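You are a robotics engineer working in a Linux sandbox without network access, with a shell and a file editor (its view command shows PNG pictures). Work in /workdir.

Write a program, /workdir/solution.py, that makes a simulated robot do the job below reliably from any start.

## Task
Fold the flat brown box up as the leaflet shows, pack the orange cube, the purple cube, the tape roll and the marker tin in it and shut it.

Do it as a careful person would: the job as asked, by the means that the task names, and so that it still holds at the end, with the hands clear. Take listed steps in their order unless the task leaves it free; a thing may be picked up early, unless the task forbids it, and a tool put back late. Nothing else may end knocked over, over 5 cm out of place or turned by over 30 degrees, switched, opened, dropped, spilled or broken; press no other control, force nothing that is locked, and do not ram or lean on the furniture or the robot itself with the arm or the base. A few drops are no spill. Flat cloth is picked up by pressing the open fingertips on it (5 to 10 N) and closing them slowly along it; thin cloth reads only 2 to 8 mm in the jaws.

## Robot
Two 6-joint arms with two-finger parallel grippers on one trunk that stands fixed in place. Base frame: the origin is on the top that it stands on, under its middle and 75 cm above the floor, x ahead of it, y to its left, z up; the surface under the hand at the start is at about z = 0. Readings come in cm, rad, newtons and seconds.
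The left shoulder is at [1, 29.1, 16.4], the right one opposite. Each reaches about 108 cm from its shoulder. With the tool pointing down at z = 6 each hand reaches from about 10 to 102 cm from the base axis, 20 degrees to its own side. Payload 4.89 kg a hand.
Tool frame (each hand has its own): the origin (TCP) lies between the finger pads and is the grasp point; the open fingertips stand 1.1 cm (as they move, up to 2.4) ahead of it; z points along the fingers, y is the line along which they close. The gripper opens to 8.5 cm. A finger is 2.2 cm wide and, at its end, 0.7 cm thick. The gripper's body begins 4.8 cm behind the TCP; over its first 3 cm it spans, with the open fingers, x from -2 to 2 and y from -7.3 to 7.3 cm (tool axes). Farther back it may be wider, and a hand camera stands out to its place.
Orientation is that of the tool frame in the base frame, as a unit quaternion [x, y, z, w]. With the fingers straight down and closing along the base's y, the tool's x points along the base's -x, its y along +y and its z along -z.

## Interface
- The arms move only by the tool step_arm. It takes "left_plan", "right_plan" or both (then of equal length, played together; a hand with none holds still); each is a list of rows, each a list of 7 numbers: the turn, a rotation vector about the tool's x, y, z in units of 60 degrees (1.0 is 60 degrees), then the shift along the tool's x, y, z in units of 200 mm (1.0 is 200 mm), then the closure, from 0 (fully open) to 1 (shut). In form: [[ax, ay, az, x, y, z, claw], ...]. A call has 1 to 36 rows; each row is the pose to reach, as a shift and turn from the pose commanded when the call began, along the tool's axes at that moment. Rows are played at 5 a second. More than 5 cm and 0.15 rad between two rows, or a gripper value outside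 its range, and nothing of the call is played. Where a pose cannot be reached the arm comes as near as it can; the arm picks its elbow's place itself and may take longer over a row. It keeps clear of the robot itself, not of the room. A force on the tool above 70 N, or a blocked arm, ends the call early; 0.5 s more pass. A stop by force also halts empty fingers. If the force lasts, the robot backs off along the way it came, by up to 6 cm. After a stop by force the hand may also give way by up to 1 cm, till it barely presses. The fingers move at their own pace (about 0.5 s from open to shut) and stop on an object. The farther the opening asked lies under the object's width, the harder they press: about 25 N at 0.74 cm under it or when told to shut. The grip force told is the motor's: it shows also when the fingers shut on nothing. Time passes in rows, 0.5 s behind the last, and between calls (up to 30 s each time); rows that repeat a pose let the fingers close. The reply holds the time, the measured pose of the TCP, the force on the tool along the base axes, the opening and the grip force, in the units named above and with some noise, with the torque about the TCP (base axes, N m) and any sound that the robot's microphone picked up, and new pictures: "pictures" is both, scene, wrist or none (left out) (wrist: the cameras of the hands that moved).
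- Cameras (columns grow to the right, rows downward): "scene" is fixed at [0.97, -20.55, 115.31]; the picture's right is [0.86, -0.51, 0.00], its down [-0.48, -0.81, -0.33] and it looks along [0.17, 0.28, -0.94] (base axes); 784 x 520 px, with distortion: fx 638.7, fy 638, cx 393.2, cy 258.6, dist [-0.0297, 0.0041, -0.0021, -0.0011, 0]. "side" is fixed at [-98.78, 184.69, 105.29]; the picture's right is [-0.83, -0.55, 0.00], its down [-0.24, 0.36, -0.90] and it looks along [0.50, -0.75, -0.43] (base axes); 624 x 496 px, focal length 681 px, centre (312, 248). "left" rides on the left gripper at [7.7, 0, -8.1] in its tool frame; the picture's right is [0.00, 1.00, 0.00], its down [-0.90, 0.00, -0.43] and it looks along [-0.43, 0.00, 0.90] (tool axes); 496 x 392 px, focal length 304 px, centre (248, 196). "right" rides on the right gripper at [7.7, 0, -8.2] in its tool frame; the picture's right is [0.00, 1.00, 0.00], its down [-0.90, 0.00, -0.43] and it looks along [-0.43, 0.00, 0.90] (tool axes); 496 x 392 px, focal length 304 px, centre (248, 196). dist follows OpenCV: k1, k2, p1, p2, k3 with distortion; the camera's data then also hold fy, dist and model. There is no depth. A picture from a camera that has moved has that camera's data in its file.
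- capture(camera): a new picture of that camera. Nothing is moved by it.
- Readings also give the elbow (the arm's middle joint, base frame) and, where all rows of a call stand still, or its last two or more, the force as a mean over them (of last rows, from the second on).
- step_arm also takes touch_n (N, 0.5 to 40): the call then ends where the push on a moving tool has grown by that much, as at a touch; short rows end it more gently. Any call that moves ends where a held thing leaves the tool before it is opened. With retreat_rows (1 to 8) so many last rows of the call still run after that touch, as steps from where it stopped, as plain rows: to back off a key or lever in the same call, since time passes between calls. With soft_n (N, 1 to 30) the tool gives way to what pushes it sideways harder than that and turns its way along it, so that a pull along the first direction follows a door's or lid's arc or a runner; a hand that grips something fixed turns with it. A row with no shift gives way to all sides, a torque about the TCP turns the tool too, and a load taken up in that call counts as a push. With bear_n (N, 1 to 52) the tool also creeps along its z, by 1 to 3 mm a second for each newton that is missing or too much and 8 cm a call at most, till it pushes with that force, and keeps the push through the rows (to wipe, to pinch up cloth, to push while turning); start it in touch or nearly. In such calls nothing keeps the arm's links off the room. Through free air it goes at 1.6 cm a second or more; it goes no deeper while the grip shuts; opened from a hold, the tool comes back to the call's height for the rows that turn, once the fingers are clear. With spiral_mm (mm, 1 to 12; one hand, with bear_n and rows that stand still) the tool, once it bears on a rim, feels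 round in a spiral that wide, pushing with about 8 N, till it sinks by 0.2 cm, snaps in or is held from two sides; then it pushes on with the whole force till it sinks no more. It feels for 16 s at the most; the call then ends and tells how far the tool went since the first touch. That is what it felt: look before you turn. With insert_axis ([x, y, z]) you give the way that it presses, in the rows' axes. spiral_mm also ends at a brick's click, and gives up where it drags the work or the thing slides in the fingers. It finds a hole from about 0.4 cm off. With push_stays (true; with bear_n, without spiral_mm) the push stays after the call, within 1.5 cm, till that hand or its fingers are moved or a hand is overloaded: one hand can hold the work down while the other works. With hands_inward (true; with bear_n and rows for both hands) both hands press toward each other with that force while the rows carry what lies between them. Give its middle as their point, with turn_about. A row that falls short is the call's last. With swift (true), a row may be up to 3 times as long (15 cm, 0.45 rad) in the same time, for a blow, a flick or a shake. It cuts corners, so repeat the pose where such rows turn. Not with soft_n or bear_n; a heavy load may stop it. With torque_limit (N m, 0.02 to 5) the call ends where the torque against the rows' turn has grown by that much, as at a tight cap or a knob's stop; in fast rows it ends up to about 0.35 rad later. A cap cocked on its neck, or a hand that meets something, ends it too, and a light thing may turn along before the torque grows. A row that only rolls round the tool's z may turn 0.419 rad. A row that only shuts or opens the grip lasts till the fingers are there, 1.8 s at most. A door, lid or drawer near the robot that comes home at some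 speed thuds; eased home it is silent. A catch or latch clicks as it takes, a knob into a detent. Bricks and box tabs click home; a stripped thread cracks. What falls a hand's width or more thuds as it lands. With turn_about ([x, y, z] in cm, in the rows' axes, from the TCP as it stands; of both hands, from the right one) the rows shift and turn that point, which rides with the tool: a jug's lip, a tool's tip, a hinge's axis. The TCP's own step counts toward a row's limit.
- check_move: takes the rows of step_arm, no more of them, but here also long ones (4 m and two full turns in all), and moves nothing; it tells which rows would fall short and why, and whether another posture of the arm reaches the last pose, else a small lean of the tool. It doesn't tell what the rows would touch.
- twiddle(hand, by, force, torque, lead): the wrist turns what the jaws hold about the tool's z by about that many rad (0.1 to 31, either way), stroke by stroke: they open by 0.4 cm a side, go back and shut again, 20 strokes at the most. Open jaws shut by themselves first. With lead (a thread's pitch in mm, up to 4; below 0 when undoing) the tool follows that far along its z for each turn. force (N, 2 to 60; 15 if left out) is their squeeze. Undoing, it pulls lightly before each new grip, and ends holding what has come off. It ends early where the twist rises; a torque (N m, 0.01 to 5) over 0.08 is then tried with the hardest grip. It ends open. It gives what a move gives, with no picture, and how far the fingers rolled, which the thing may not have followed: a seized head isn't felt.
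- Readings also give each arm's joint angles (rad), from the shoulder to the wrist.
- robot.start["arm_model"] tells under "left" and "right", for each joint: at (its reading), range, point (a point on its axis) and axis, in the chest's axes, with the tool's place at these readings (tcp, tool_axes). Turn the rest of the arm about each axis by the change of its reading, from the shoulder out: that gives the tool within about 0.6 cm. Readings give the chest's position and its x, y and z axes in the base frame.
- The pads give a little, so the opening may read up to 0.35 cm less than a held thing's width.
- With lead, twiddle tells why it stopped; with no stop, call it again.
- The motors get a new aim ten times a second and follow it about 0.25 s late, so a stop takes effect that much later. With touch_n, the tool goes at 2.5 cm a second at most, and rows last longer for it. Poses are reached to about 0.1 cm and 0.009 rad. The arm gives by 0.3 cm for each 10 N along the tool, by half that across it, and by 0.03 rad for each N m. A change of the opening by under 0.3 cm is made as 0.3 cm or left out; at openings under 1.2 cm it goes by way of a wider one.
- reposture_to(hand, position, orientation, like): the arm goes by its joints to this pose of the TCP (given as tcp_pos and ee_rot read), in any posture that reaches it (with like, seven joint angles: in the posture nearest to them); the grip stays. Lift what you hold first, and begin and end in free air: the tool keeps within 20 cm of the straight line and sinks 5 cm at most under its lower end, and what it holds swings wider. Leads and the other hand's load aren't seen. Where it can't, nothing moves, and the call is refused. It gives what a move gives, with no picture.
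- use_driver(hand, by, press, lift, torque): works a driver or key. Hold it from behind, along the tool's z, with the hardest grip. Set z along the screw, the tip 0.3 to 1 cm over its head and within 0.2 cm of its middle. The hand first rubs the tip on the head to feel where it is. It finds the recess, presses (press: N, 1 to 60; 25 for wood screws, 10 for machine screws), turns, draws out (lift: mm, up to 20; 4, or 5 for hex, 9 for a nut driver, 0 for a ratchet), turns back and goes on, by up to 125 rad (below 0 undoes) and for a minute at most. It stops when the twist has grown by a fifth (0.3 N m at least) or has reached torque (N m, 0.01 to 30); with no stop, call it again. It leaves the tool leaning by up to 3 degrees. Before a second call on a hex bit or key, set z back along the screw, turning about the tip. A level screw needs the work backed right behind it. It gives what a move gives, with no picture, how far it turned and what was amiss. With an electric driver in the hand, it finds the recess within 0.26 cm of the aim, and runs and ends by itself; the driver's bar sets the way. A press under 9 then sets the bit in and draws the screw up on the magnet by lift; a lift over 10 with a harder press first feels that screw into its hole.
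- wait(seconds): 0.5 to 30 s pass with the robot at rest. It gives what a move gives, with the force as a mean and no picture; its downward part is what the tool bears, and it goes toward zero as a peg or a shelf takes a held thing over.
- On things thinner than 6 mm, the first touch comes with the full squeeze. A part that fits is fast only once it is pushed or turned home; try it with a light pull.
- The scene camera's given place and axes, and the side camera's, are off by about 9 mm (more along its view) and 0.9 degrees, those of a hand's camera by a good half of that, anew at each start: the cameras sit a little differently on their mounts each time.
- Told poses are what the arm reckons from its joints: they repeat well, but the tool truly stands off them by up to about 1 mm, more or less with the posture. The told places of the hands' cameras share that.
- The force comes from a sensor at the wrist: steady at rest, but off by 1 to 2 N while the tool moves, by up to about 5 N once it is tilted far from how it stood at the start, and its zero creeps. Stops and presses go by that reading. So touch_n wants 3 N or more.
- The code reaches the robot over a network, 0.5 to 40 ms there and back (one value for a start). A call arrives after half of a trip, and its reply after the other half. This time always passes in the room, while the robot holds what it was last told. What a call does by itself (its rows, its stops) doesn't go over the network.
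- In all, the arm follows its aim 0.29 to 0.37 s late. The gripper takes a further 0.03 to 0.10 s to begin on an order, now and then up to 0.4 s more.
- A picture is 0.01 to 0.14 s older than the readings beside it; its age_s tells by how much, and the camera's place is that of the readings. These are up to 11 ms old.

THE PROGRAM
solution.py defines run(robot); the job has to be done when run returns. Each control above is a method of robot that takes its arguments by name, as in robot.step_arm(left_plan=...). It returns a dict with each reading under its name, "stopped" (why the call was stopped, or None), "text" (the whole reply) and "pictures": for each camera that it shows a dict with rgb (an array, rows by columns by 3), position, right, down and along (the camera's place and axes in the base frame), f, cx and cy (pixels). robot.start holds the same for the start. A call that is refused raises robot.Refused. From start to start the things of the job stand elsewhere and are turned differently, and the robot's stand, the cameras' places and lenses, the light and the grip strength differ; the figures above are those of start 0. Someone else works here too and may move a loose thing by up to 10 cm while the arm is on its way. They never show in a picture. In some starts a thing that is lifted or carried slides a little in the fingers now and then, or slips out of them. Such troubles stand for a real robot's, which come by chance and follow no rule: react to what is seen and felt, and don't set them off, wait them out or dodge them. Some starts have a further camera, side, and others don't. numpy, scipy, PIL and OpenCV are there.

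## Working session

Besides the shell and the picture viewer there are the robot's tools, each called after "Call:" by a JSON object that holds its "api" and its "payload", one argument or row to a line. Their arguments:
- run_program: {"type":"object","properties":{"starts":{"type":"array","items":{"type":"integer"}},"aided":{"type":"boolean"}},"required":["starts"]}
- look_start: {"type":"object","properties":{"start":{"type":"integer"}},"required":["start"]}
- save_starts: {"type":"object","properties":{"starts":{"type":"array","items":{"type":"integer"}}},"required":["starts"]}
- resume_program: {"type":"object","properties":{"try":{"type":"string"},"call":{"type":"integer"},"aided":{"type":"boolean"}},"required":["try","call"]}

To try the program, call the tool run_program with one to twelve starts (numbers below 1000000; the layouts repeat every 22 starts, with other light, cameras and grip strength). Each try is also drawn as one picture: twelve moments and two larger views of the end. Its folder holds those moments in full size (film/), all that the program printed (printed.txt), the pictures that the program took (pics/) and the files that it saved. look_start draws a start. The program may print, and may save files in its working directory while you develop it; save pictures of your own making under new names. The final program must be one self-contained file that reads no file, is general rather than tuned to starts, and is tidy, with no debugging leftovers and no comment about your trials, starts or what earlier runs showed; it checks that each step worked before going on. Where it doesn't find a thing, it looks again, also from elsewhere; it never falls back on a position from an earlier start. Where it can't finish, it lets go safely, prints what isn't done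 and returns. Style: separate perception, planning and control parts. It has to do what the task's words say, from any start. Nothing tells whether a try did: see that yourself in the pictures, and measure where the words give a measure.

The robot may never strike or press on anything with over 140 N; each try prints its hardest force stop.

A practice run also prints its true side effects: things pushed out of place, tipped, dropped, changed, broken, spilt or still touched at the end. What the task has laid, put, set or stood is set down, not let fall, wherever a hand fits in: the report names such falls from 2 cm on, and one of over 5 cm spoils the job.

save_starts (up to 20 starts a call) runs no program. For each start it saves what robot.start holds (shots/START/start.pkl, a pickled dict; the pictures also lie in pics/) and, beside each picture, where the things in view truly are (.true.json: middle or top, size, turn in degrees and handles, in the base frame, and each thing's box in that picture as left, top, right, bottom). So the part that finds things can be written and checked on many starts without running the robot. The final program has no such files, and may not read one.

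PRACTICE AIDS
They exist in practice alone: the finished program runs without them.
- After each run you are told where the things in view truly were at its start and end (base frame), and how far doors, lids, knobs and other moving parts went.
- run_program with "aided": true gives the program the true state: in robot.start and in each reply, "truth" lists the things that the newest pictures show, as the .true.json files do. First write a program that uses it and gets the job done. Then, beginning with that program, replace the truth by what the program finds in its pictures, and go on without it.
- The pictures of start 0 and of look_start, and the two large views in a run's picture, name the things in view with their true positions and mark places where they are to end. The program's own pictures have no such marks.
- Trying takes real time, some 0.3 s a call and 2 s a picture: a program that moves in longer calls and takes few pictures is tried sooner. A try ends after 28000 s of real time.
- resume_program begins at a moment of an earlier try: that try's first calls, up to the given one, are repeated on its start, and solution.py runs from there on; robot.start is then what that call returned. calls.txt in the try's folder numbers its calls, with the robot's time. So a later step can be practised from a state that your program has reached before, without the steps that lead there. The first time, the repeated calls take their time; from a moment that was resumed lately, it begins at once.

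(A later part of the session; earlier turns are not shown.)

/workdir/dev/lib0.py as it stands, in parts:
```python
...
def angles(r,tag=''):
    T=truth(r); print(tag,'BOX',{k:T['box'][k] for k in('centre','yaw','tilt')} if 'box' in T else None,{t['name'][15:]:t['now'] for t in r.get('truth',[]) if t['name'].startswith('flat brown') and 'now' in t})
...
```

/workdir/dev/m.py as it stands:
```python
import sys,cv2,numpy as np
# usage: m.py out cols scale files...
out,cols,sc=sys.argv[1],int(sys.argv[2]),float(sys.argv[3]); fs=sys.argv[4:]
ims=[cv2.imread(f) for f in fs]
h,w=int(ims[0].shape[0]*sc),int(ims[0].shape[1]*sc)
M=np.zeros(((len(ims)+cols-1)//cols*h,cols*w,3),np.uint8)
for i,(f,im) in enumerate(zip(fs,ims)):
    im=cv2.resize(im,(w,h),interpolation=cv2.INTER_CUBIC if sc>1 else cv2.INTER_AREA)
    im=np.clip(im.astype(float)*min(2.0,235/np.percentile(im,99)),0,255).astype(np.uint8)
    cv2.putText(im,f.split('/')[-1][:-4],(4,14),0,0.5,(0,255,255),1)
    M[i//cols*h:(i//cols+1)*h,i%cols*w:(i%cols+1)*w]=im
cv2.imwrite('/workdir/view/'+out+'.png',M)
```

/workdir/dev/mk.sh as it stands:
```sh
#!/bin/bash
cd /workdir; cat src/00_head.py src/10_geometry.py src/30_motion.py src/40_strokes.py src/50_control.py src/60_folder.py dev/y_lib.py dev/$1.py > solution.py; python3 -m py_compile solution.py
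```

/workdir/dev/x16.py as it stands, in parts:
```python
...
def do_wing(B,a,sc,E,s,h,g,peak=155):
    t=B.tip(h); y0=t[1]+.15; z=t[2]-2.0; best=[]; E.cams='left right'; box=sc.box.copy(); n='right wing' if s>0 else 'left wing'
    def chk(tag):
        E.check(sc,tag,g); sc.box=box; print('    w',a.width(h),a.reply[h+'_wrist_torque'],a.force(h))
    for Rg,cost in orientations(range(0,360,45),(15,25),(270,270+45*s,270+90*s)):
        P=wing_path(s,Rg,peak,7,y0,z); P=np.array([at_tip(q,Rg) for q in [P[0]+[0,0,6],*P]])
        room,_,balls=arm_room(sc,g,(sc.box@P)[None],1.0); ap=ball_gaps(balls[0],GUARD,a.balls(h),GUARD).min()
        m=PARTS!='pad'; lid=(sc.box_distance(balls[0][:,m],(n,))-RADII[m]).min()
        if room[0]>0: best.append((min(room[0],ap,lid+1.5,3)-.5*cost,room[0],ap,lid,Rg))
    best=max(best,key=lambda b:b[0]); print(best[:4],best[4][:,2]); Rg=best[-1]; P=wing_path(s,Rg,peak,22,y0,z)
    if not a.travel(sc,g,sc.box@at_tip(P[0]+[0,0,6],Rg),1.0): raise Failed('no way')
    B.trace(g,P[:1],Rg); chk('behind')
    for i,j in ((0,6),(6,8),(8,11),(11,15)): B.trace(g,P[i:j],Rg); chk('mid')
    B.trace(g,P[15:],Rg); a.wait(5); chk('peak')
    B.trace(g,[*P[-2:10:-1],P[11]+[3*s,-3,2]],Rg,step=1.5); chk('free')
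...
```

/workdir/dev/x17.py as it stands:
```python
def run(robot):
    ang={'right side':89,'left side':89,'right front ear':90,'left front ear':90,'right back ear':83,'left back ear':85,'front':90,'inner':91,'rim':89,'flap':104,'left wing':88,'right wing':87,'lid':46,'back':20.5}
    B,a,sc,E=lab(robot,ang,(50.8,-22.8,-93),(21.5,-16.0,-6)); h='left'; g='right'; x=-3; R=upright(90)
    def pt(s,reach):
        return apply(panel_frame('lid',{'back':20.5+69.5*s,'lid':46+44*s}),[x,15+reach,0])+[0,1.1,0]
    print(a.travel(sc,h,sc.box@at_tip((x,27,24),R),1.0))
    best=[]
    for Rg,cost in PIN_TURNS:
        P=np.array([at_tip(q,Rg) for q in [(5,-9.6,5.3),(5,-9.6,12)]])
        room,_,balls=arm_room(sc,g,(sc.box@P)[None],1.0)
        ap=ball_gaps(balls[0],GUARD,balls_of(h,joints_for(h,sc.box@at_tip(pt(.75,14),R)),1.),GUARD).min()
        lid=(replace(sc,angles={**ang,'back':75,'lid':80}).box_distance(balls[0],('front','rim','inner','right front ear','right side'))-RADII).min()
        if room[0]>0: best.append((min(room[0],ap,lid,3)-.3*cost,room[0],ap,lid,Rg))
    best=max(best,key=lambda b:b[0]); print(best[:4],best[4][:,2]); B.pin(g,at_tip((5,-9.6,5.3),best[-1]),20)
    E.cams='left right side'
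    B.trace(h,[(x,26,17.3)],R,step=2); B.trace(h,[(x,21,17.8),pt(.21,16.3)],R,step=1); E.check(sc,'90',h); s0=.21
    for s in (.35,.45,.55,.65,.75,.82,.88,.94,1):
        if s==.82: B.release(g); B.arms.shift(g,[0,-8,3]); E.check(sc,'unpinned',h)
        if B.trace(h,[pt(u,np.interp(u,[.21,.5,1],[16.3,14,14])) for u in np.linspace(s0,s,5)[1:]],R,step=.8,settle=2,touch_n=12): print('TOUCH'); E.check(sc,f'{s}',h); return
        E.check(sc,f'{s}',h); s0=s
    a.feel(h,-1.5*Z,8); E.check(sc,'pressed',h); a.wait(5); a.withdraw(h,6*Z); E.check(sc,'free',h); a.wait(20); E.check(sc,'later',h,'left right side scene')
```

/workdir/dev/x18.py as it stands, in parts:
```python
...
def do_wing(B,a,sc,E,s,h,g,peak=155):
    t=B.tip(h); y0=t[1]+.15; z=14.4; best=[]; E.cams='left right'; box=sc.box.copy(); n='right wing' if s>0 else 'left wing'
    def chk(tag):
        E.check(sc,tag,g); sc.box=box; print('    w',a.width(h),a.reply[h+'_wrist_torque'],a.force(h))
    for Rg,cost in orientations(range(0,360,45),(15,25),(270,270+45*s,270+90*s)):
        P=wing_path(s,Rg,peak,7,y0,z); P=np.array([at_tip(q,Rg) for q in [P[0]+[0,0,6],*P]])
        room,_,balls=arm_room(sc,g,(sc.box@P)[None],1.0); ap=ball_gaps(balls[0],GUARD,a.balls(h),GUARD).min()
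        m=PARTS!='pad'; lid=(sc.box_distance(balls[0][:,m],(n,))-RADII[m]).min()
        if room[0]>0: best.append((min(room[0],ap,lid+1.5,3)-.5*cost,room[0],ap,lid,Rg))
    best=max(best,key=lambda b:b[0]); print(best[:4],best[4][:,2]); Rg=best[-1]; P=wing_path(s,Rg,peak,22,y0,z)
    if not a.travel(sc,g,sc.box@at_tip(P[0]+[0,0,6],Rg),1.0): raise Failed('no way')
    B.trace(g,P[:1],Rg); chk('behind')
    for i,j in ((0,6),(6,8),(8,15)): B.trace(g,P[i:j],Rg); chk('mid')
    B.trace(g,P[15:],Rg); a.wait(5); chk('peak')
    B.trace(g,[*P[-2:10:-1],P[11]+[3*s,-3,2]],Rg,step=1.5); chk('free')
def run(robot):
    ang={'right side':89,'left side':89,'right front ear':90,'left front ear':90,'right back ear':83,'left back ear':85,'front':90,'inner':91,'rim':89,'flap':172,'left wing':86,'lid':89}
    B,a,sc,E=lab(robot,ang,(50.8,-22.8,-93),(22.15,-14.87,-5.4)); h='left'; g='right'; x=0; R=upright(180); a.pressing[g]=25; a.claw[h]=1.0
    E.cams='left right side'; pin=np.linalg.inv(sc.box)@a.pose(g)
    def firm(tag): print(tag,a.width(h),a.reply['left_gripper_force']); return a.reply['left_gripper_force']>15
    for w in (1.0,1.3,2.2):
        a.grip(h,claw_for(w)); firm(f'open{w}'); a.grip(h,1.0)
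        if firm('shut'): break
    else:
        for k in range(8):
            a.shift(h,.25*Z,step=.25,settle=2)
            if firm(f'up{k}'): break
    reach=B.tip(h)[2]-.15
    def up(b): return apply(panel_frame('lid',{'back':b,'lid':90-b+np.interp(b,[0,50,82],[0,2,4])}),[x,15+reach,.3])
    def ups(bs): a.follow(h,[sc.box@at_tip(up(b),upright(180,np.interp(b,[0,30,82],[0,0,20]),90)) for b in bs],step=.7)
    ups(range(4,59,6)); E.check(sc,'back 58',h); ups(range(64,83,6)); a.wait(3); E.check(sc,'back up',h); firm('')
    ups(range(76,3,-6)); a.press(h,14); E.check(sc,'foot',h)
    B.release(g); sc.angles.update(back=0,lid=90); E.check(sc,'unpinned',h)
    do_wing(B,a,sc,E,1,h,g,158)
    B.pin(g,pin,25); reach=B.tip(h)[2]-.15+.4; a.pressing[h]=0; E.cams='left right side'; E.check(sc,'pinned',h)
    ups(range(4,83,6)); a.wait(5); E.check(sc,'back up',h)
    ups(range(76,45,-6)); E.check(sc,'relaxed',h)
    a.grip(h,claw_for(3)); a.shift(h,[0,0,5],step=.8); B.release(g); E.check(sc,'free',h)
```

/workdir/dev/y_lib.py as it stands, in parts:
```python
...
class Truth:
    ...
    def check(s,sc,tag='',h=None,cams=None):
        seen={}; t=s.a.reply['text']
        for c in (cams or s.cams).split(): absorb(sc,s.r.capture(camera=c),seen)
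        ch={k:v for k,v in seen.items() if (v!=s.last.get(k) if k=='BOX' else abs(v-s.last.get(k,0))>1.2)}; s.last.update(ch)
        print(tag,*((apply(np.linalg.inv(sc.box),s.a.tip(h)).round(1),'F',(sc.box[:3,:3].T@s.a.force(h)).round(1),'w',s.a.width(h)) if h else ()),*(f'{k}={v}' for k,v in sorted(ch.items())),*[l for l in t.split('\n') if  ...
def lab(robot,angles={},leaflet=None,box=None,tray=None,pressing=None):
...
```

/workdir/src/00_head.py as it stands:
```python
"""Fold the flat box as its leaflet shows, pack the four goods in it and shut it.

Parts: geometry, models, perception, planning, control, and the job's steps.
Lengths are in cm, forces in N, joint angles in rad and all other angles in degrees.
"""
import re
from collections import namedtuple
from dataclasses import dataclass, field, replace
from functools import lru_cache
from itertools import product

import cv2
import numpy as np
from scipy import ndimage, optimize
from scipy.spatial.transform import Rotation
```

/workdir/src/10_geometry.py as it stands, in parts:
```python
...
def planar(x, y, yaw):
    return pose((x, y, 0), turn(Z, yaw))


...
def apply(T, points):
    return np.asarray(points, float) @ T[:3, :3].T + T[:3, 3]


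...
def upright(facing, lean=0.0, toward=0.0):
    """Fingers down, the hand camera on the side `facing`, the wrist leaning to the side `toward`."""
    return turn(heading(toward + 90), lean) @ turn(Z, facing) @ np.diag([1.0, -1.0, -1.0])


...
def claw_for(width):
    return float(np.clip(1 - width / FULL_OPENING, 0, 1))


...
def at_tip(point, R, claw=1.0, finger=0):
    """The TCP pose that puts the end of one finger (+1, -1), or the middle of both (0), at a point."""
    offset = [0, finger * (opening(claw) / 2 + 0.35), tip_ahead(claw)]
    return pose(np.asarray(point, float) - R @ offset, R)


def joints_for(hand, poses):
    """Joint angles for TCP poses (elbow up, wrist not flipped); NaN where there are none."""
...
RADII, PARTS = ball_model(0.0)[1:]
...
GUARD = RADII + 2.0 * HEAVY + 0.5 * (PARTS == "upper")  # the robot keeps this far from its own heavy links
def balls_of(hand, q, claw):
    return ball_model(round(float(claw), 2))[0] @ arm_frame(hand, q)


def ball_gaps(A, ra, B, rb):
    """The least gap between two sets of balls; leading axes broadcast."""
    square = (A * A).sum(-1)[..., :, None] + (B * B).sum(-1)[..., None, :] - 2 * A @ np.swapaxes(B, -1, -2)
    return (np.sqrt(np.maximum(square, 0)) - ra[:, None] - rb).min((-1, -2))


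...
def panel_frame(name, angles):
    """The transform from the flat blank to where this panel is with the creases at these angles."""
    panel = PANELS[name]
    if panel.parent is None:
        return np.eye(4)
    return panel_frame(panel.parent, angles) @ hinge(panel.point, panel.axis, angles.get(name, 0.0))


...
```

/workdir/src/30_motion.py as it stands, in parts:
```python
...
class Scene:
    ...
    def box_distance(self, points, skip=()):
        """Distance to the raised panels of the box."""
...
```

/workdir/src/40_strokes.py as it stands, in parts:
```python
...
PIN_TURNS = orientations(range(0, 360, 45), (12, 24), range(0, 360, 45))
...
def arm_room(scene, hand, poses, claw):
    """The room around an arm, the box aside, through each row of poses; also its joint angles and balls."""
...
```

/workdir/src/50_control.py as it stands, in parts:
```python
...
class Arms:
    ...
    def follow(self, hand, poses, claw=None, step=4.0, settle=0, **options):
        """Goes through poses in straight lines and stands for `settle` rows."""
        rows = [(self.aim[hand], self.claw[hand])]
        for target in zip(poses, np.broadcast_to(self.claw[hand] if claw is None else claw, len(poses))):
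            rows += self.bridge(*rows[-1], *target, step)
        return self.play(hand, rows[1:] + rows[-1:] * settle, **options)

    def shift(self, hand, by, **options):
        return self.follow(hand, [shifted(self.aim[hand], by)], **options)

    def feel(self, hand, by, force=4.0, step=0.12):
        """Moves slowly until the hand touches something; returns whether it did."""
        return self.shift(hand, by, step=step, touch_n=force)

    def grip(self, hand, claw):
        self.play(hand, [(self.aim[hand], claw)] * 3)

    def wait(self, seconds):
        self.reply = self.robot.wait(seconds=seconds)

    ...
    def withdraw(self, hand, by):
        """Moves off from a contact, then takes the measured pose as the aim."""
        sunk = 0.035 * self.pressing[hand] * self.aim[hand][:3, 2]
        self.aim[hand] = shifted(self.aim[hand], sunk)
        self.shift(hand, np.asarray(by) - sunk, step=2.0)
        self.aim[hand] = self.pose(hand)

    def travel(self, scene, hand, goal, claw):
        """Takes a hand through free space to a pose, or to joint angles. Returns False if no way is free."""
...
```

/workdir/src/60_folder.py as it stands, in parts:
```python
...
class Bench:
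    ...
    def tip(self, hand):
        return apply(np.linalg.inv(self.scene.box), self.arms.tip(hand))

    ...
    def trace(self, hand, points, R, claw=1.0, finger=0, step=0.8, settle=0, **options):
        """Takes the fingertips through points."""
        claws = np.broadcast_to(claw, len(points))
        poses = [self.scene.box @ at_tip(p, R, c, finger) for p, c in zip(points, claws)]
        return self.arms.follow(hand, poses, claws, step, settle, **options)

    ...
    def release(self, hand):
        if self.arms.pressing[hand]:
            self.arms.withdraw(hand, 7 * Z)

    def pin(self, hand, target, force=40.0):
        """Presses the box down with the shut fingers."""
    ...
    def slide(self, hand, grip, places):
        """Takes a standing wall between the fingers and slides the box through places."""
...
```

View /workdir/view/a.png

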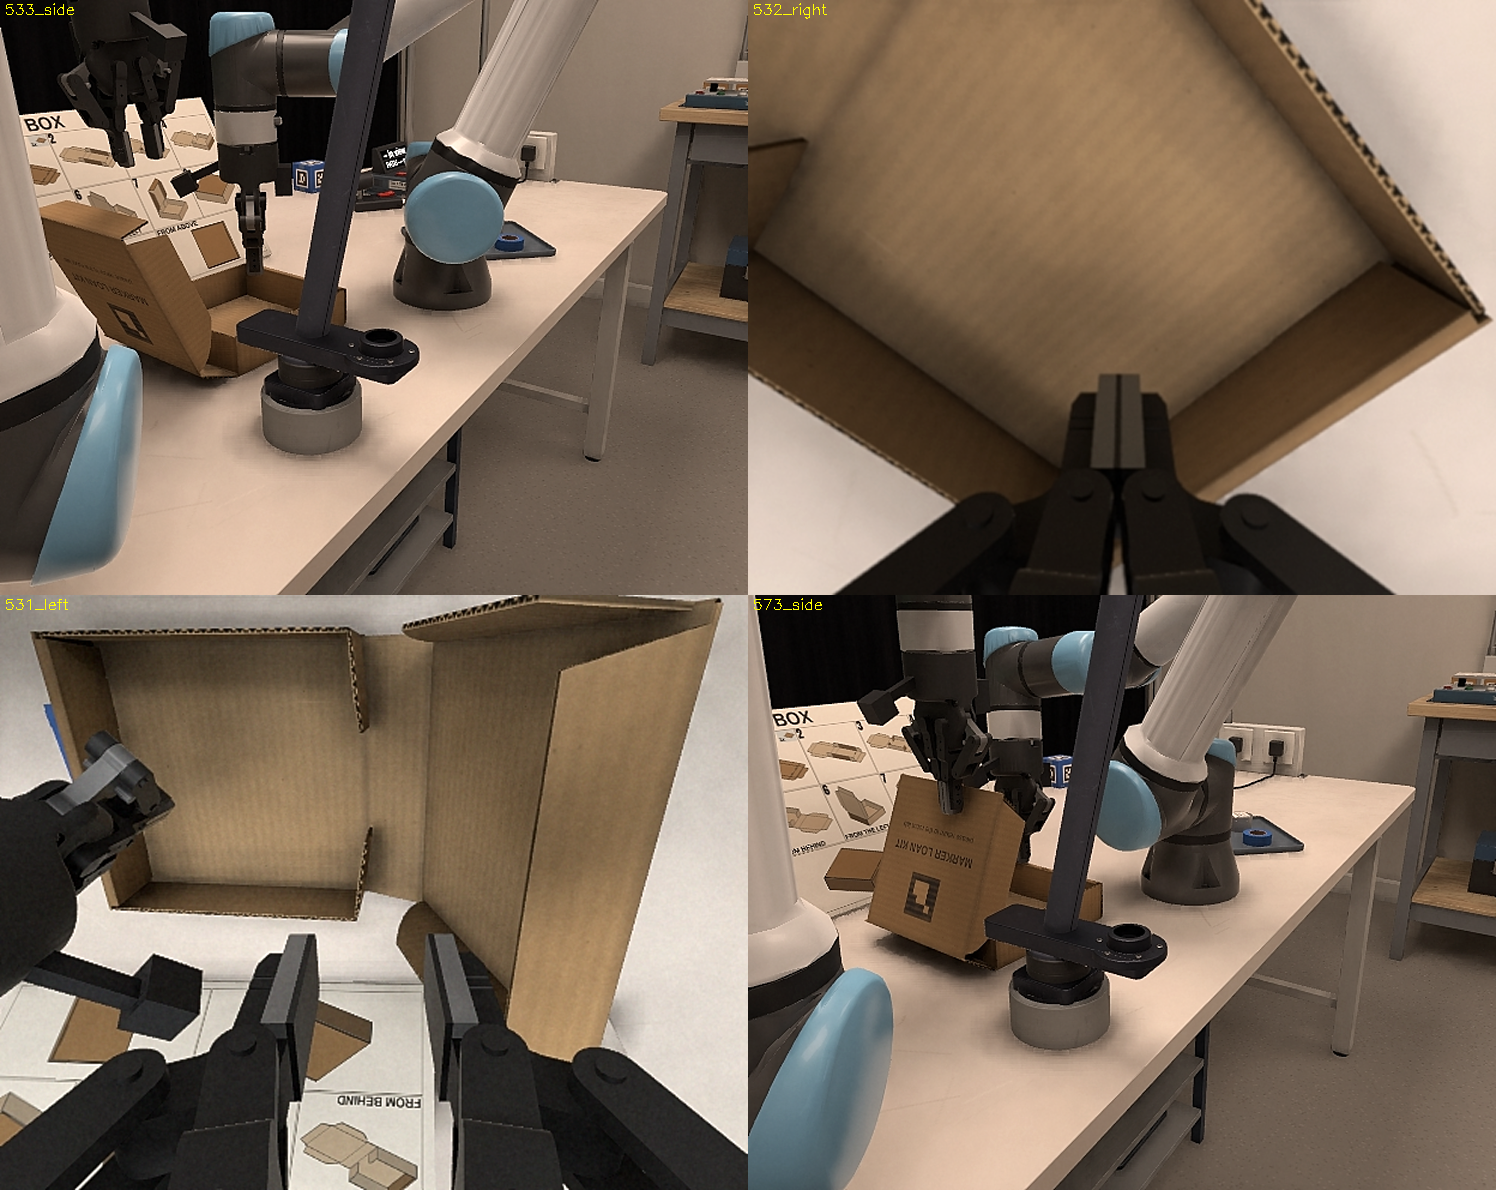

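```bash
cd /workdir; cat > dev/x19.py <<'E'
def run(robot):
    ang={'right side':89,'left side':89,'right front ear':90,'left front ear':90,'right back ear':83,'left back ear':85,'front':90,'inner':91,'rim':89,'flap':104,'left wing':86,'right wing':87,'lid':45,'back':24}
    B,a,sc,E=lab(robot,ang,(50.8,-22.8,-93),(22.2,-15.1,-6)); h='left'; g='right'; x=-2; R=upright(90,15,90)
    def pt(b,l,reach):
        F=panel_frame('lid',{'back':b,'lid':l}); n=-F[:3,2]
        return apply(F,[x,15+reach,0])+1.1*R[:,0]*np.sign(n@R[:,0]+1e-6 if b+l<165 else 1)*(1 if b+l<165 else 0)+(b+l>=165)*.28*Z
    print(a.travel(sc,h,sc.box@at_tip((x,27,24),R),1.0))
    best=[]
    for Rg,cost in PIN_TURNS:
        P=np.array([at_tip(q,Rg) for q in [(5,-9.6,5.3),(5,-9.6,12)]])
        room,_,balls=arm_room(sc,g,(sc.box@P)[None],1.0)
        ap=ball_gaps(balls[0],GUARD,balls_of(h,joints_for(h,sc.box@at_tip(pt(90,60,8),R)),1.),GUARD).min()
        lid=(replace(sc,angles={**ang,'back':90,'lid':55}).box_distance(balls[0],('front','rim','inner','right front ear','right side'))-RADII).min()
        if room[0]>0: best.append((min(room[0],ap,lid,3)-.3*cost,room[0],ap,lid,Rg))
    best=max(best,key=lambda b:b[0]); print(best[:4],best[4][:,2]); B.pin(g,at_tip((5,-9.6,5.3),best[-1]),20)
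    E.cams='left right side'
    B.trace(h,[(x,26,17.3)],R,step=2); B.trace(h,[(x,21,17.8),pt(28,66,16)],R,step=1); E.check(sc,'top',h)
    if B.trace(h,[pt(24,66,2.5)+.5*Y],R,step=1,touch_n=15): print('TOUCH')
    E.check(sc,'low',h); b0=24
    for b1 in (40,55,70,82,90):
        if B.trace(h,[pt(b,np.interp(b,[24,60],[66,45]),2.5) for b in np.linspace(b0,b1,4)[1:]],R,step=.6,settle=2,touch_n=15): print('TOUCH')
        E.check(sc,f'b{b1}',h); b0=b1
    l0=45
    for l1 in (52,60,70,78,84,90):
        if l1==60: B.release(g); a.shift(g,[0,-8,3]); E.check(sc,'unpinned',h)
        if B.trace(h,[pt(90,l,np.interp(l,[45,60,80],[2.5,8,14])) for l in np.linspace(l0,l1,5)[1:]],R,step=.8,settle=2,touch_n=12): print('TOUCH'); E.check(sc,f'l{l1}',h); return
        E.check(sc,f'l{l1}',h); l0=l1
    a.feel(h,-1.5*Z,8); E.check(sc,'pressed',h); a.wait(5); a.withdraw(h,6*Z); E.check(sc,'free',h); a.wait(20); E.check(sc,'later',h,'left right side scene')
E
dev/mk.sh x19; wc -l runs/063_start11/calls.txt
```

```text
467 runs/063_start11/calls.txt
```

Call:
{"api": "resume_program", "payload": {
  "try": "063_start11",
  "call": 467,
  "aided": true
}}

```text
start 11: the program ran to its end; ended at 682 s after 39 calls; force stops 0; side effects: parcel roll is still touched; parcel lid is still touched; picture: runs/064_start11/film.png
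truly, at the start (base frame, cm): flat brown box middle [9.6, -22.1, 0.2], turned 10.0 degrees; orange cube middle [13.2, -61.8, 2.1], turned -40.0 degrees; flat brown box inside top [9.6, -22.0, 0.3], turned 10.0 degrees; purple cube middle [19.5, -68.7, 2.1], turned -52.0 degrees; tape roll middle [5.4, -68.9, 1.4], turned -47.0 degrees; marker tin middle [11.8, -75.8, 1.9], turned -47.0 degrees; flat box leaflet middle [49.2, -23.0, 13.3], turned -90.0 degrees; small white box middle [48.1, 10.1, 3.4], turned -90.0 degrees; mailer box lid middle [74.0, -39.7, 7.5], turned to -0.0 degrees (shut 0.0, open 125.0); violet test lamp middle [43.6, -83.6, 4.2], turned 142.0 degrees; flat brown box right back ear middle [19.1, -7.8, 0.2], turned to 0.0 degrees (shut 90.0, open 0.0); large mailer box middle [77.2, -39.8, 4.1], turned -91.0 degrees; flat brown box right side middle [21.3, -20.0, 0.2], turned to 0.0 degrees (shut 90.0, open 0.0); test lamp switch middle [41.7, -86.1, 3.0], turned to 7.0 degrees (shut -7.0, open 7.0); flat brown box right lid wing middle [15.9, 4.1, 0.2], turned to 0.0 degrees (shut 90.0, open 0.0); flat brown box right front ear middle [23.5, -32.3, 0.2], turned to -0.0 degrees (shut 90.0, open 0.0)
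truly, at the end (base frame, cm): flat brown box middle [22.1, -15.6, 0.2], turned -4.0 degrees; orange cube middle [13.2, -61.8, 2.1], turned -40.0 degrees; flat brown box inside top [22.1, -15.4, 0.3], turned -4.0 degrees; purple cube middle [19.5, -68.7, 2.1], turned -52.0 degrees; tape roll middle [5.4, -68.9, 1.4], turned -47.0 degrees; marker tin middle [11.8, -75.8, 1.9], turned -47.0 degrees; flat brown box wall top middle [21.5, -25.1, 5.2], turned to 87.5 degrees (shut 90.0, open 0.0); flat brown box lid middle [22.7, -6.9, 12.5], turned to 65.3 degrees (shut 90.0, open 0.0); flat brown box front wall middle [21.5, -25.4, 2.7], turned to 90.6 degrees (shut 90.0, open 0.0); flat brown box inner wall middle [21.5, -24.7, 2.7], turned to 91.6 degrees (shut 90.0, open 0.0); flat brown box back wall middle [22.9, -4.1, 2.1], turned to 51.7 degrees (shut 90.0, open 0.0); flat brown box left back ear middle [16.1, -5.4, 2.7], turned to 86.5 degrees (shut 90.0, open 0.0); flat brown box left lid wing middle [13.4, -8.1, 11.9], turned to 82.0 degrees (shut 90.0, open 0.0); flat brown box right back ear middle [29.4, -6.3, 2.7], turned to 86.5 degrees (shut 90.0, open 0.0); flat brown box right side middle [31.5, -16.2, 2.7], turned to 89.1 degrees (shut 90.0, open 0.0); flat brown box right lid wing middle [31.6, -9.4, 11.9], turned to 86.6 degrees (shut 90.0, open 0.0)
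truly, parts that move: mailer box lid turns from 0 (shut) to 125 (open) degrees: -0 at the start, -0 to -0 on the way, -0 at the end; flat brown box right back ear turns from 90 (shut) to 0 (open) degrees: 0 at the start, 0 to 86.5 on the way, 86.5 at the end; flat brown box right side turns from 90 (shut) to 0 (open) degrees: 0 at the start, 0 to 89.1 on the way, 89.1 at the end; test lamp switch turns from -7 (shut) to 7 (open) degrees: 7 at the start, 7 to 7 on the way, 7 at the end; flat brown box right lid wing turns from 90 (shut) to 0 (open) degrees: 0 at the start, 0 to 148.7 on the way, 86.6 at the end; flat brown box right front ear turns from 90 (shut) to 0 (open) degrees: -0 at the start, -0 to -0 on the way, -0 at the end; flat brown box lid flap turns from 90 (shut) to 0 (open) degrees: 172 at the start, 104.1 to 172 on the way, 104.1 at the end; flat brown box inner wall turns from 90 (shut) to 0 (open) degrees: 91.3 at the start, 91.3 to 91.6 on the way, 91.6 at the end
True
(np.float64(1.248147255194098), np.float64(2.023157728358882), np.float64(10.308650159694226), np.float64(1.428147255194098)) [ 0.    0.21 -0.98]
top [-2.1 14.5 18.2] F [-1.3  0.1  1. ] w 0.0 BOX=(22.3, -15.1, 0.2, -6.0, 0) lid=60.3 rim=87.6
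TOUCH
low [-2.  15.9  7.5] F [-1.7  0.3  3.8] w 0.0 back=0.2 lid=91.7
TOUCH
b40 [-2.1 15.8  7.4] F [-0.9  0.6  3.8] w 0.0 BOX=(22.4, -15.1, 0.2, -6.0, 0)
b55 [-2.1 13.6  6.4] F [-1.2  3.   1.8] w 0.0 RBE=84.6 back=36.3 lid=77.1
TOUCH
b70 [-1.9 12.9  7. ] F [-0.8  0.4  1.6] w 0.0 BOX=(22.3, -15.4, 0.2, -5.0, 0) Lwing=84.0 RBE=85.9 back=46.0 lid=70.0
TOUCH
b82 [-1.8 12.7  7.1] F [-0.9  0.3  2.2] w 0.0 BOX=(22.2, -15.5, 0.2, -5.0, 0) LBE=86.5 back=49.9 lid=66.8
TOUCH
b90 [-1.5 12.7  7. ] F [-0.9  0.4  1.6] w 0.0 BOX=(22.2, -15.5, 0.2, -4.0, 0) Lwing=82.3
TOUCH
l52 [-1.5 12.6  7. ] F [-2.   0.9  1.9] w 0.0 BOX=(22.1, -15.6, 0.2, -4.0, 0) back=51.7 lid=65.3
```

```bash
cd /workdir; python3 - <<'E'
s=open('dev/x18.py').read()
head=s[:s.index('def run')].replace("z=14.4;","z=t[2]-2.0;")
open('dev/x20.py','w').write(head+'''
def run(robot):
    ang={'right side':89,'left side':89,'right front ear':90,'left front ear':90,'right back ear':83,'left back ear':85,'front':90,'inner':91,'rim':89,'flap':172,'left wing':86,'lid':89}
    B,a,sc,E=lab(robot,ang,(50.8,-22.8,-93),(22.15,-14.87,-5.4)); h='left'; g='right'; x=0; R=upright(180); a.pressing[g]=25; a.claw[h]=1.0
    E.cams='left right side'
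    a.grip(h,claw_for(1.0)); a.grip(h,1.0)
    reach=B.tip(h)[2]-.15
    def up(b): return apply(panel_frame('lid',{'back':b,'lid':90-b+np.interp(b,[0,50,82],[0,2,4])}),[x,15+reach,.3])
    def ups(bs): a.follow(h,[sc.box@at_tip(up(b),upright(180,np.interp(b,[0,30,82],[0,0,20]),90)) for b in bs],step=.7)
    ups(range(4,59,6)); ups(range(64,83,6)); a.wait(10); E.check(sc,'back up',h)
    for b in (76,70,64,58): ups([b]); a.wait(.5); E.check(sc,f'relax{b}',h,'left side'); print(a.reply['left_wrist_torque'])
    B.release(g); sc.angles.update(back=58,lid=32); E.check(sc,'unpinned',h)
    do_wing(B,a,sc,E,1,h,g,158); E.cams='left right side'
    a.grip(h,claw_for(3)); a.shift(h,[0,0,5],step=.8); E.check(sc,'free',h); a.wait(30); E.check(sc,'later',h)
    x=-2; R=upright(90,12,90); b0,l0=sc.angles['back'],sc.angles['lid']
    def pt(b,l,reach):
        F=panel_frame('lid',{'back':b,'lid':l})
        return apply(F,[x,15+reach,0])+(1.1*R[:,0] if b+l<168 else .23*Z)
    print(a.travel(sc,h,sc.box@at_tip((x,23,25),R),1.0))
    best=[]
    for Rg,cost in PIN_TURNS:
        P=np.array([at_tip(q,Rg) for q in [(5,-9.6,5.3),(5,-9.6,12)]])
        room,_,balls=arm_room(sc,g,(sc.box@P)[None],1.0)
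        ap=ball_gaps(balls[0],GUARD,balls_of(h,joints_for(h,sc.box@at_tip(pt(90,55,12),R)),1.),GUARD).min()
        lid=(replace(sc,angles={**sc.angles,'back':90,'lid':55}).box_distance(balls[0],('front','rim','inner','right front ear','right side'))-RADII).min()
        if room[0]>0: best.append((min(room[0],ap,lid,3)-.3*cost,room[0],ap,lid,Rg))
    best=max(best,key=lambda b:b[0]); print(best[:4],best[4][:,2]); B.pin(g,at_tip((5,-9.6,5.3),best[-1]),20)
    B.trace(h,[pt(b0,l0,10)+3*Y,pt(b0,l0,10)],R,step=1.5); E.check(sc,'on',h); s0=0
    f=lambda s:pt(np.interp(s,[0,.4],[b0,90]),np.interp(s,[0,.4,1],[l0,52,90]),np.interp(s,[0,.4,.8],[10,10,14]))
    for s in (.15,.3,.4,.5,.6,.7,.8,.9,1):
        if s==.6: B.release(g); a.shift(g,[0,-8,3]); E.check(sc,'unpinned',h)
        if B.trace(h,[f(u) for u in np.linspace(s0,s,5)[1:]],R,step=.8,settle=2,touch_n=12): print('TOUCH'); E.check(sc,f'{s}',h); return
        E.check(sc,f'{s}',h); s0=s
    a.feel(h,-1.5*Z,8); E.check(sc,'pressed',h); a.wait(5); a.withdraw(h,6*Z); E.check(sc,'free',h); a.wait(20); E.check(sc,'later',h,'left right side scene')
''')
E
dev/mk.sh x20
```

```text
(no output)
```

Call:
{"api": "resume_program", "payload": {
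  "try": "058_start11",
  "call": 403,
  "aided": true
}}

```text
start 11: the program crashed; ended at 695 s after 94 calls; force stops 0; side effects: none; picture: runs/065_start11/film.png
truly, at the start (base frame, cm): flat brown box middle [9.6, -22.1, 0.2], turned 10.0 degrees; orange cube middle [13.2, -61.8, 2.1], turned -40.0 degrees; flat brown box inside top [9.6, -22.0, 0.3], turned 10.0 degrees; purple cube middle [19.5, -68.7, 2.1], turned -52.0 degrees; tape roll middle [5.4, -68.9, 1.4], turned -47.0 degrees; marker tin middle [11.8, -75.8, 1.9], turned -47.0 degrees; flat box leaflet middle [49.2, -23.0, 13.3], turned -90.0 degrees; small white box middle [48.1, 10.1, 3.4], turned -90.0 degrees; mailer box lid middle [74.0, -39.7, 7.5], turned to -0.0 degrees (shut 0.0, open 125.0); violet test lamp middle [43.6, -83.6, 4.2], turned 142.0 degrees; flat brown box right back ear middle [19.1, -7.8, 0.2], turned to 0.0 degrees (shut 90.0, open 0.0); large mailer box middle [77.2, -39.8, 4.1], turned -91.0 degrees; flat brown box right side middle [21.3, -20.0, 0.2], turned to 0.0 degrees (shut 90.0, open 0.0); test lamp switch middle [41.7, -86.1, 3.0], turned to 7.0 degrees (shut -7.0, open 7.0); flat brown box right lid wing middle [15.9, 4.1, 0.2], turned to 0.0 degrees (shut 90.0, open 0.0); flat brown box right front ear middle [23.5, -32.3, 0.2], turned to -0.0 degrees (shut 90.0, open 0.0)
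truly, at the end (base frame, cm): flat brown box middle [18.6, -21.9, 0.2], turned -12.0 degrees; orange cube middle [13.2, -61.8, 2.1], turned -40.0 degrees; flat brown box inside top [18.6, -21.7, 0.3], turned -12.0 degrees; purple cube middle [19.5, -68.7, 2.1], turned -52.0 degrees; tape roll middle [5.4, -68.9, 1.4], turned -47.0 degrees; marker tin middle [11.8, -75.8, 1.9], turned -47.0 degrees; flat brown box left side middle [9.4, -19.9, 2.7], turned to 89.6 degrees (shut 90.0, open 0.0); flat brown box wall top middle [16.5, -31.3, 5.2], turned to 89.1 degrees (shut 90.0, open 0.0); flat brown box inner wall middle [16.6, -30.9, 2.7], turned to 90.1 degrees (shut 90.0, open 0.0); flat brown box right front ear middle [22.9, -32.7, 2.7], turned to 89.6 degrees (shut 90.0, open 0.0); flat brown box left back ear middle [14.2, -10.9, 2.7], turned to 84.7 degrees (shut 90.0, open 0.0); flat brown box front wall middle [16.5, -31.6, 2.7], turned to 89.4 degrees (shut 90.0, open 0.0); flat brown box left front ear middle [10.2, -29.9, 2.7], turned to 89.6 degrees (shut 90.0, open 0.0); flat brown box right side middle [27.8, -23.9, 2.7], turned to 89.2 degrees (shut 90.0, open 0.0); flat brown box right back ear middle [27.2, -13.6, 2.7], turned to 82.6 degrees (shut 90.0, open 0.0); flat brown box back wall middle [21.2, -9.8, 0.5], turned to 7.7 degrees (shut 90.0, open 0.0)
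truly, parts that move: mailer box lid turns from 0 (shut) to 125 (open) degrees: -0 at the start, -0 to -0 on the way, -0 at the end; flat brown box right back ear turns from 90 (shut) to 0 (open) degrees: 0 at the start, 0 to 87.4 on the way, 82.6 at the end; flat brown box right side turns from 90 (shut) to 0 (open) degrees: 0 at the start, 0 to 89.2 on the way, 89.2 at the end; test lamp switch turns from -7 (shut) to 7 (open) degrees: 7 at the start, 7 to 7 on the way, 7 at the end; flat brown box right lid wing turns from 90 (shut) to 0 (open) degrees: 0 at the start, 0 to 148.4 on the way, 86.6 at the end; flat brown box right front ear turns from 90 (shut) to 0 (open) degrees: -0 at the start, -0 to 89.6 on the way, 89.6 at the end; flat brown box lid flap turns from 90 (shut) to 0 (open) degrees: 172 at the start, 104 to 172 on the way, 104 at the end; flat brown box inner wall turns from 90 (shut) to 0 (open) degrees: 91.3 at the start, 90.1 to 91.4 on the way, 90.1 at the end
(19.5, -18.2, 0.6, -12.0, 2) Rwing=8.9 back=55.5 lid=23.7
    w 0.87 [-0.07, -0.12, -0.5] [-0.8 -4.   0.3]
mid [12.8 17.4 18.5] F [-0.4  6.9  0.3] w 0.0 BOX=(18.5, -18.1, 0.6, -16.0, 3) Rwing=11.2
    w 0.99 [-0.07, -0.09, -0.63] [-0.9 -5.5 -0.4]
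mid [12.  15.5 18.6] F [9.5 5.3 2. ] w 0.0 BOX=(16.8, -17.6, 0.7, -20.0, 3) Rwing=48.5 back=53.7 lid=25.5
    w 1.15 [0.09, 0.2, -0.63] [-9.5 -1.6 -0.8]
peak [10.4 14.6 18.4] F [ 8.6 -2.7 -0.7] w 0.0 BOX=(17.7, -19.0, 1.7, -8.0, 9) LBE=86.0 RBE=85.4 Rwing=148.4 back=42.2 lid=36.4
    w 0.71 [-0.01, 0.03, 0.08] [-8.4  4.1  1.2]
free [17.6 11.6 20.4] F [-0.   1.   0.5] w 0.0 BOX=(18.0, -19.0, 1.6, -8.0, 9) Rwing=86.7 back=43.8 lid=35.0
    w 0.71 [-0.06, -0.21, 0.03] [-1.3  0.   0.5]
free [ 0.8 16.3 25.4] F [-0.5 -0.   0. ] w 3.01 BOX=(19.0, -18.8, 0.2, -13.0, 0) back=41.5 flap=104.2 lid=17.3
later [ 0.8 16.3 25.4] F [-0.7 -0.1 -0.1] w 3.01
True
(np.float64(-1.1432413556480456), np.float64(3.618792551732291), np.float64(1.1034509673205772), np.float64(-0.9632413556480457)) [-0.15 -0.15 -0.98]
on [-1.9 23.2 11.7] F [-0.6  0.2  0.9] w 0.0 BOX=(18.6, -21.9, 0.2, -12.0, 0) RBE=82.6 lid=11.4
0.15 [-2.  13.7 14.4] F [-1.1 -0.2  1.1] w 0.0 LBE=84.7 back=7.7
0.3 [-1.9  7.  13.5] F [-0.5  0.3  0.6] w 0.0
0.4 [-2.   3.1 11.3] F [-0.2  0.6  1. ] w 0.0
0.5 [-2.   1.7 11. ] F [-0.3  0.1  0.6] w 0.0
unpinned [-2.   1.7 11. ] F [-0.4  0.1  0.7] w 0.0
0.6 [-2.   0.2 10.3] F [-0.8  0.   0.9] w 0.0
Traceback (most recent call last):
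  File "solution.py", line 979, in run
    if B.trace(h,[f(u) for u in np.linspace(s0,s,5)[1:]],R,step=.8,settle=2,touch_n=12): print('TOUCH'); E.check(sc,f'{s}',h); return
       ~~~~~~~^^^^^^^^^^^^^^^^^^^^^^^^^^^^^^^^^^^^^^^^^^^^^^^^^^^^^^^^^^^^^^^^^^^^^^^^^
  File "solution.py", line 779, in trace
    return self.arms.follow(hand, poses, claws, step, settle, **options)
           ~~~~~~~~~~~~~~~~^^^^^^^^^^^^^^^^^^^^^^^^^^^^^^^^^^^^^^^^^^^^^
  File "solution.py", line 707, in follow
    return self.play(hand, rows[1:] + rows[-1:] * settle, **options)
           ~~~~~~~~~^^^^^^^^^^^^^^^^^^^^^^^^^^^^^^^^^^^^^^^^^^^^^^^^
  File "solution.py", line 690, in play
    raise Failed(f"the {hand} hand's move ended early ({stopped})")
<run_path>.Failed: the left hand's move ended early (out of reach)
```

```bash
cd /workdir; head -20 runs/065_start11/printed.txt; F=($(ls runs/065_start11/pics/*side.png | tail -22)); echo ${F[@]##*/}; python3 dev/m.py a 3 0.8 ${F[@]:4:12}
```

```text
back up [-0.   9.6 21.1] F [-1.3  3.9 -2.9] w 1.21 BOX=(22.2, -14.9, 0.2, -5.0, 0) back=90.5 flap=163.5 lid=-1.1
relax76 [-0.  10.1 21.1] F [-0.9  1.8 -1. ] w 0.99 flap=166.7
[0.61, -0.1, -0.16]
relax70 [-0.  10.8 21.1] F [-0.9  1.4  3.3] w 0.84 BOX=(22.2, -14.9, 0.1, -5.0, 0) back=87.0 flap=169.5
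[0.5, -0.26, -0.07]
relax64 [-0.2 11.3 20.9] F [-2.8  2.1  6.3] w 0.78 BOX=(22.2, -14.9, 0.1, -6.0, 0) back=78.0 flap=171.3 lid=9.8
[0.49, -0.23, -0.11]
relax58 [-0.2 11.9 20.6] F [-5.   2.1  4.9] w 0.71 BOX=(22.3, -14.9, 0.1, -6.0, 0) back=66.6 lid=22.7
[0.39, -0.25, -0.01]
unpinned [-0.2 12.9 20.5] F [-0.8 -0.1  0.1] w 0.68 BOX=(22.3, -16.0, 0.2, -6.0, 0) lid=25.2
(2.375, np.float64(7.346153289208122), np.float64(3.210729353182038), np.float64(2.1472770709277547)) [-0.3   0.3  -0.91]
behind [11.2 15.9 18.5] F [0.7 1.6 1.6] w 0.0 BOX=(22.1, -16.2, 0.2, -6.0, 0) LBE=87.6 RBE=87.3 Rwing=2.2 back=60.7
    w 0.68 [0.01, -0.05, -0.07] [-0.6 -0.9 -0.3]
mid [13.  17.4 18.5] F [-0.1  5.7  0.7] w 0.0 BOX=(19.5, -18.2, 0.6, -12.0, 2) Rwing=8.9 back=55.5 lid=23.7
    w 0.87 [-0.07, -0.12, -0.5] [-0.8 -4.   0.3]
mid [12.8 17.4 18.5] F [-0.4  6.9  0.3] w 0.0 BOX=(18.5, -18.1, 0.6, -16.0, 3) Rwing=11.2
    w 0.99 [-0.07, -0.09, -0.63] [-0.9 -5.5 -0.4]
mid [12.  15.5 18.6] F [9.5 5.3 2. ] w 0.0 BOX=(16.8, -17.6, 0.7, -20.0, 3) Rwing=48.5 back=53.7 lid=25.5
    w 1.15 [0.09, 0.2, -0.63] [-9.5 -1.6 -0.8]
peak [10.4 14.6 18.4] F [ 8.6 -2.7 -0.7] w 0.0 BOX=(17.7, -19.0, 1.7, -8.0, 9) LBE=86.0 RBE=85.4 Rwing=148.4 back=42.2 lid=36.4
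467_side.png 475_side.png 479_side.png 483_side.png 487_side.png 491_side.png 495_side.png 522_side.png 527_side.png 537_side.png 541_side.png 545_side.png 550_side.png 554_side.png 559_side.png 563_side.png
```

View /workdir/view/a.png

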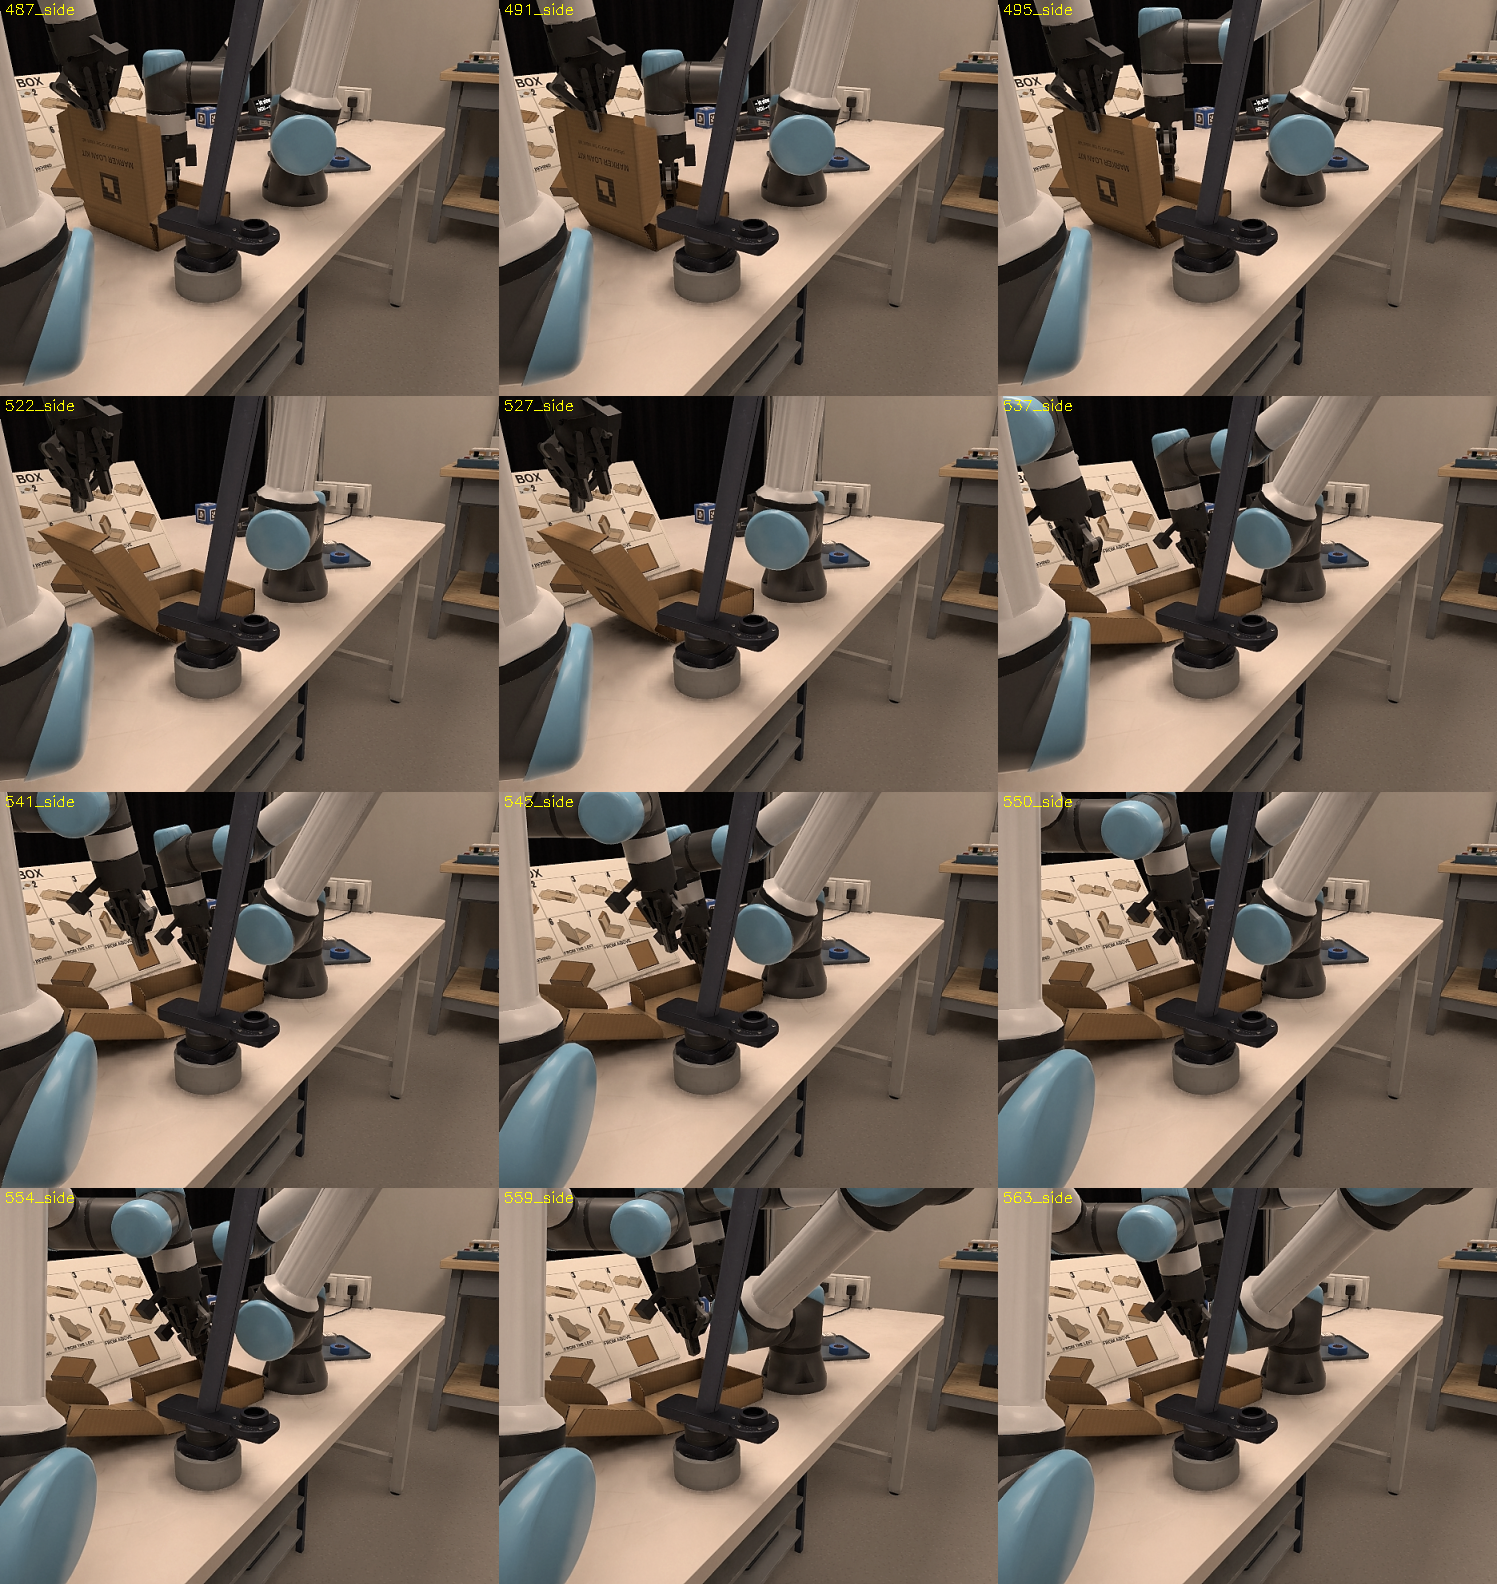

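```bash
cd /workdir; grep -n -B3 -A6 wait runs/065_start11/calls.txt | tail -22; cat > dev/x21.py <<'E'
def run(robot):
    ang={'right side':89,'left side':89,'right front ear':90,'left front ear':90,'right back ear':83,'left back ear':85,'front':90,'inner':91,'rim':89,'flap':104,'left wing':86,'right wing':87,'lid':17,'back':41.5}
    B,a,sc,E=lab(robot,ang,(50.8,-22.8,-93),(19,-18.8,-13)); h='left'; g='right'; E.cams='left right side'
    B.slide(g,at_tip((9.4,-3,2.8),upright(90)),[planar(22,-13,-3)]); E.check(sc,'slid')
    x=-2; R=upright(90,12,90); b0,l0=sc.angles['back'],sc.angles['lid']
    def pt(b,l,reach):
        F=panel_frame('lid',{'back':b,'lid':l})
        return apply(F,[x,15+reach,0])+(1.1*R[:,0] if b+l<168 else .23*Z)
    print(a.travel(sc,h,sc.box@at_tip((x,30,24),R),1.0))
    best=[]
    for Rg,cost in PIN_TURNS:
        P=np.array([at_tip(q,Rg) for q in [(5,-9.6,5.3),(5,-9.6,12)]])
        room,_,balls=arm_room(sc,g,(sc.box@P)[None],1.0)
        ap=ball_gaps(balls[0],GUARD,balls_of(h,joints_for(h,sc.box@at_tip(pt(90,55,12),R)),1.),GUARD).min()
        lid=(replace(sc,angles={**sc.angles,'back':90,'lid':55}).box_distance(balls[0],('front','rim','inner','right front ear','right side'))-RADII).min()
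        if room[0]>0: best.append((min(room[0],ap,lid,3)-.3*cost,room[0],ap,lid,Rg))
    best=max(best,key=lambda b:b[0]); print(best[:4],best[4][:,2]); B.pin(g,at_tip((5,-9.6,5.3),best[-1]),20)
    B.trace(h,[(x,29,16),(x,24,16)],R,step=1.5); E.check(sc,'on',h)
    B.trace(h,[pt(52,25,14.5),pt(62,33,13)],R,step=1.); E.check(sc,'up',h); s0=0
    f=lambda s:pt(np.interp(s,[0,.4],[62,90]),np.interp(s,[0,.4,1],[33,52,90]),np.interp(s,[0,.3,.8],[13,11,14]))
    for s in (.15,.3,.4,.5,.6,.7,.8,.9,1):
        if s==.6: B.release(g); a.shift(g,[0,-8,3]); E.check(sc,'unpinned',h)
        if B.trace(h,[f(u) for u in np.linspace(s0,s,5)[1:]],R,step=.8,settle=2,touch_n=12): print('TOUCH'); E.check(sc,f'{s}',h); return
        E.check(sc,f'{s}',h); s0=s
    a.feel(h,-1.5*Z,8); E.check(sc,'pressed',h); a.wait(5); a.withdraw(h,6*Z); E.check(sc,'free',h); a.wait(20); E.check(sc,'later',h,'left right side scene')
E
dev/mk.sh x21
```

```text
--
444-444 606.1 s capture
445-445 606.1 s capture
446-446 608.1 s step_arm
447:447 613.6 s wait
448-448 613.7 s capture
449-449 613.7 s capture
450-450 617.1 s step_arm
451-451 617.2 s capture
452-452 617.2 s capture
453-453 619.1 s step_arm
--
455-455 621.1 s capture
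456-456 621.2 s capture
457-457 621.2 s capture
458:458 651.7 s wait
459-459 651.8 s capture
460-460 651.8 s capture
461-461 651.8 s capture
462-462 655.9 s step_arm
463-463 661.6 s step_arm
464-464 666.2 s step_arm
```

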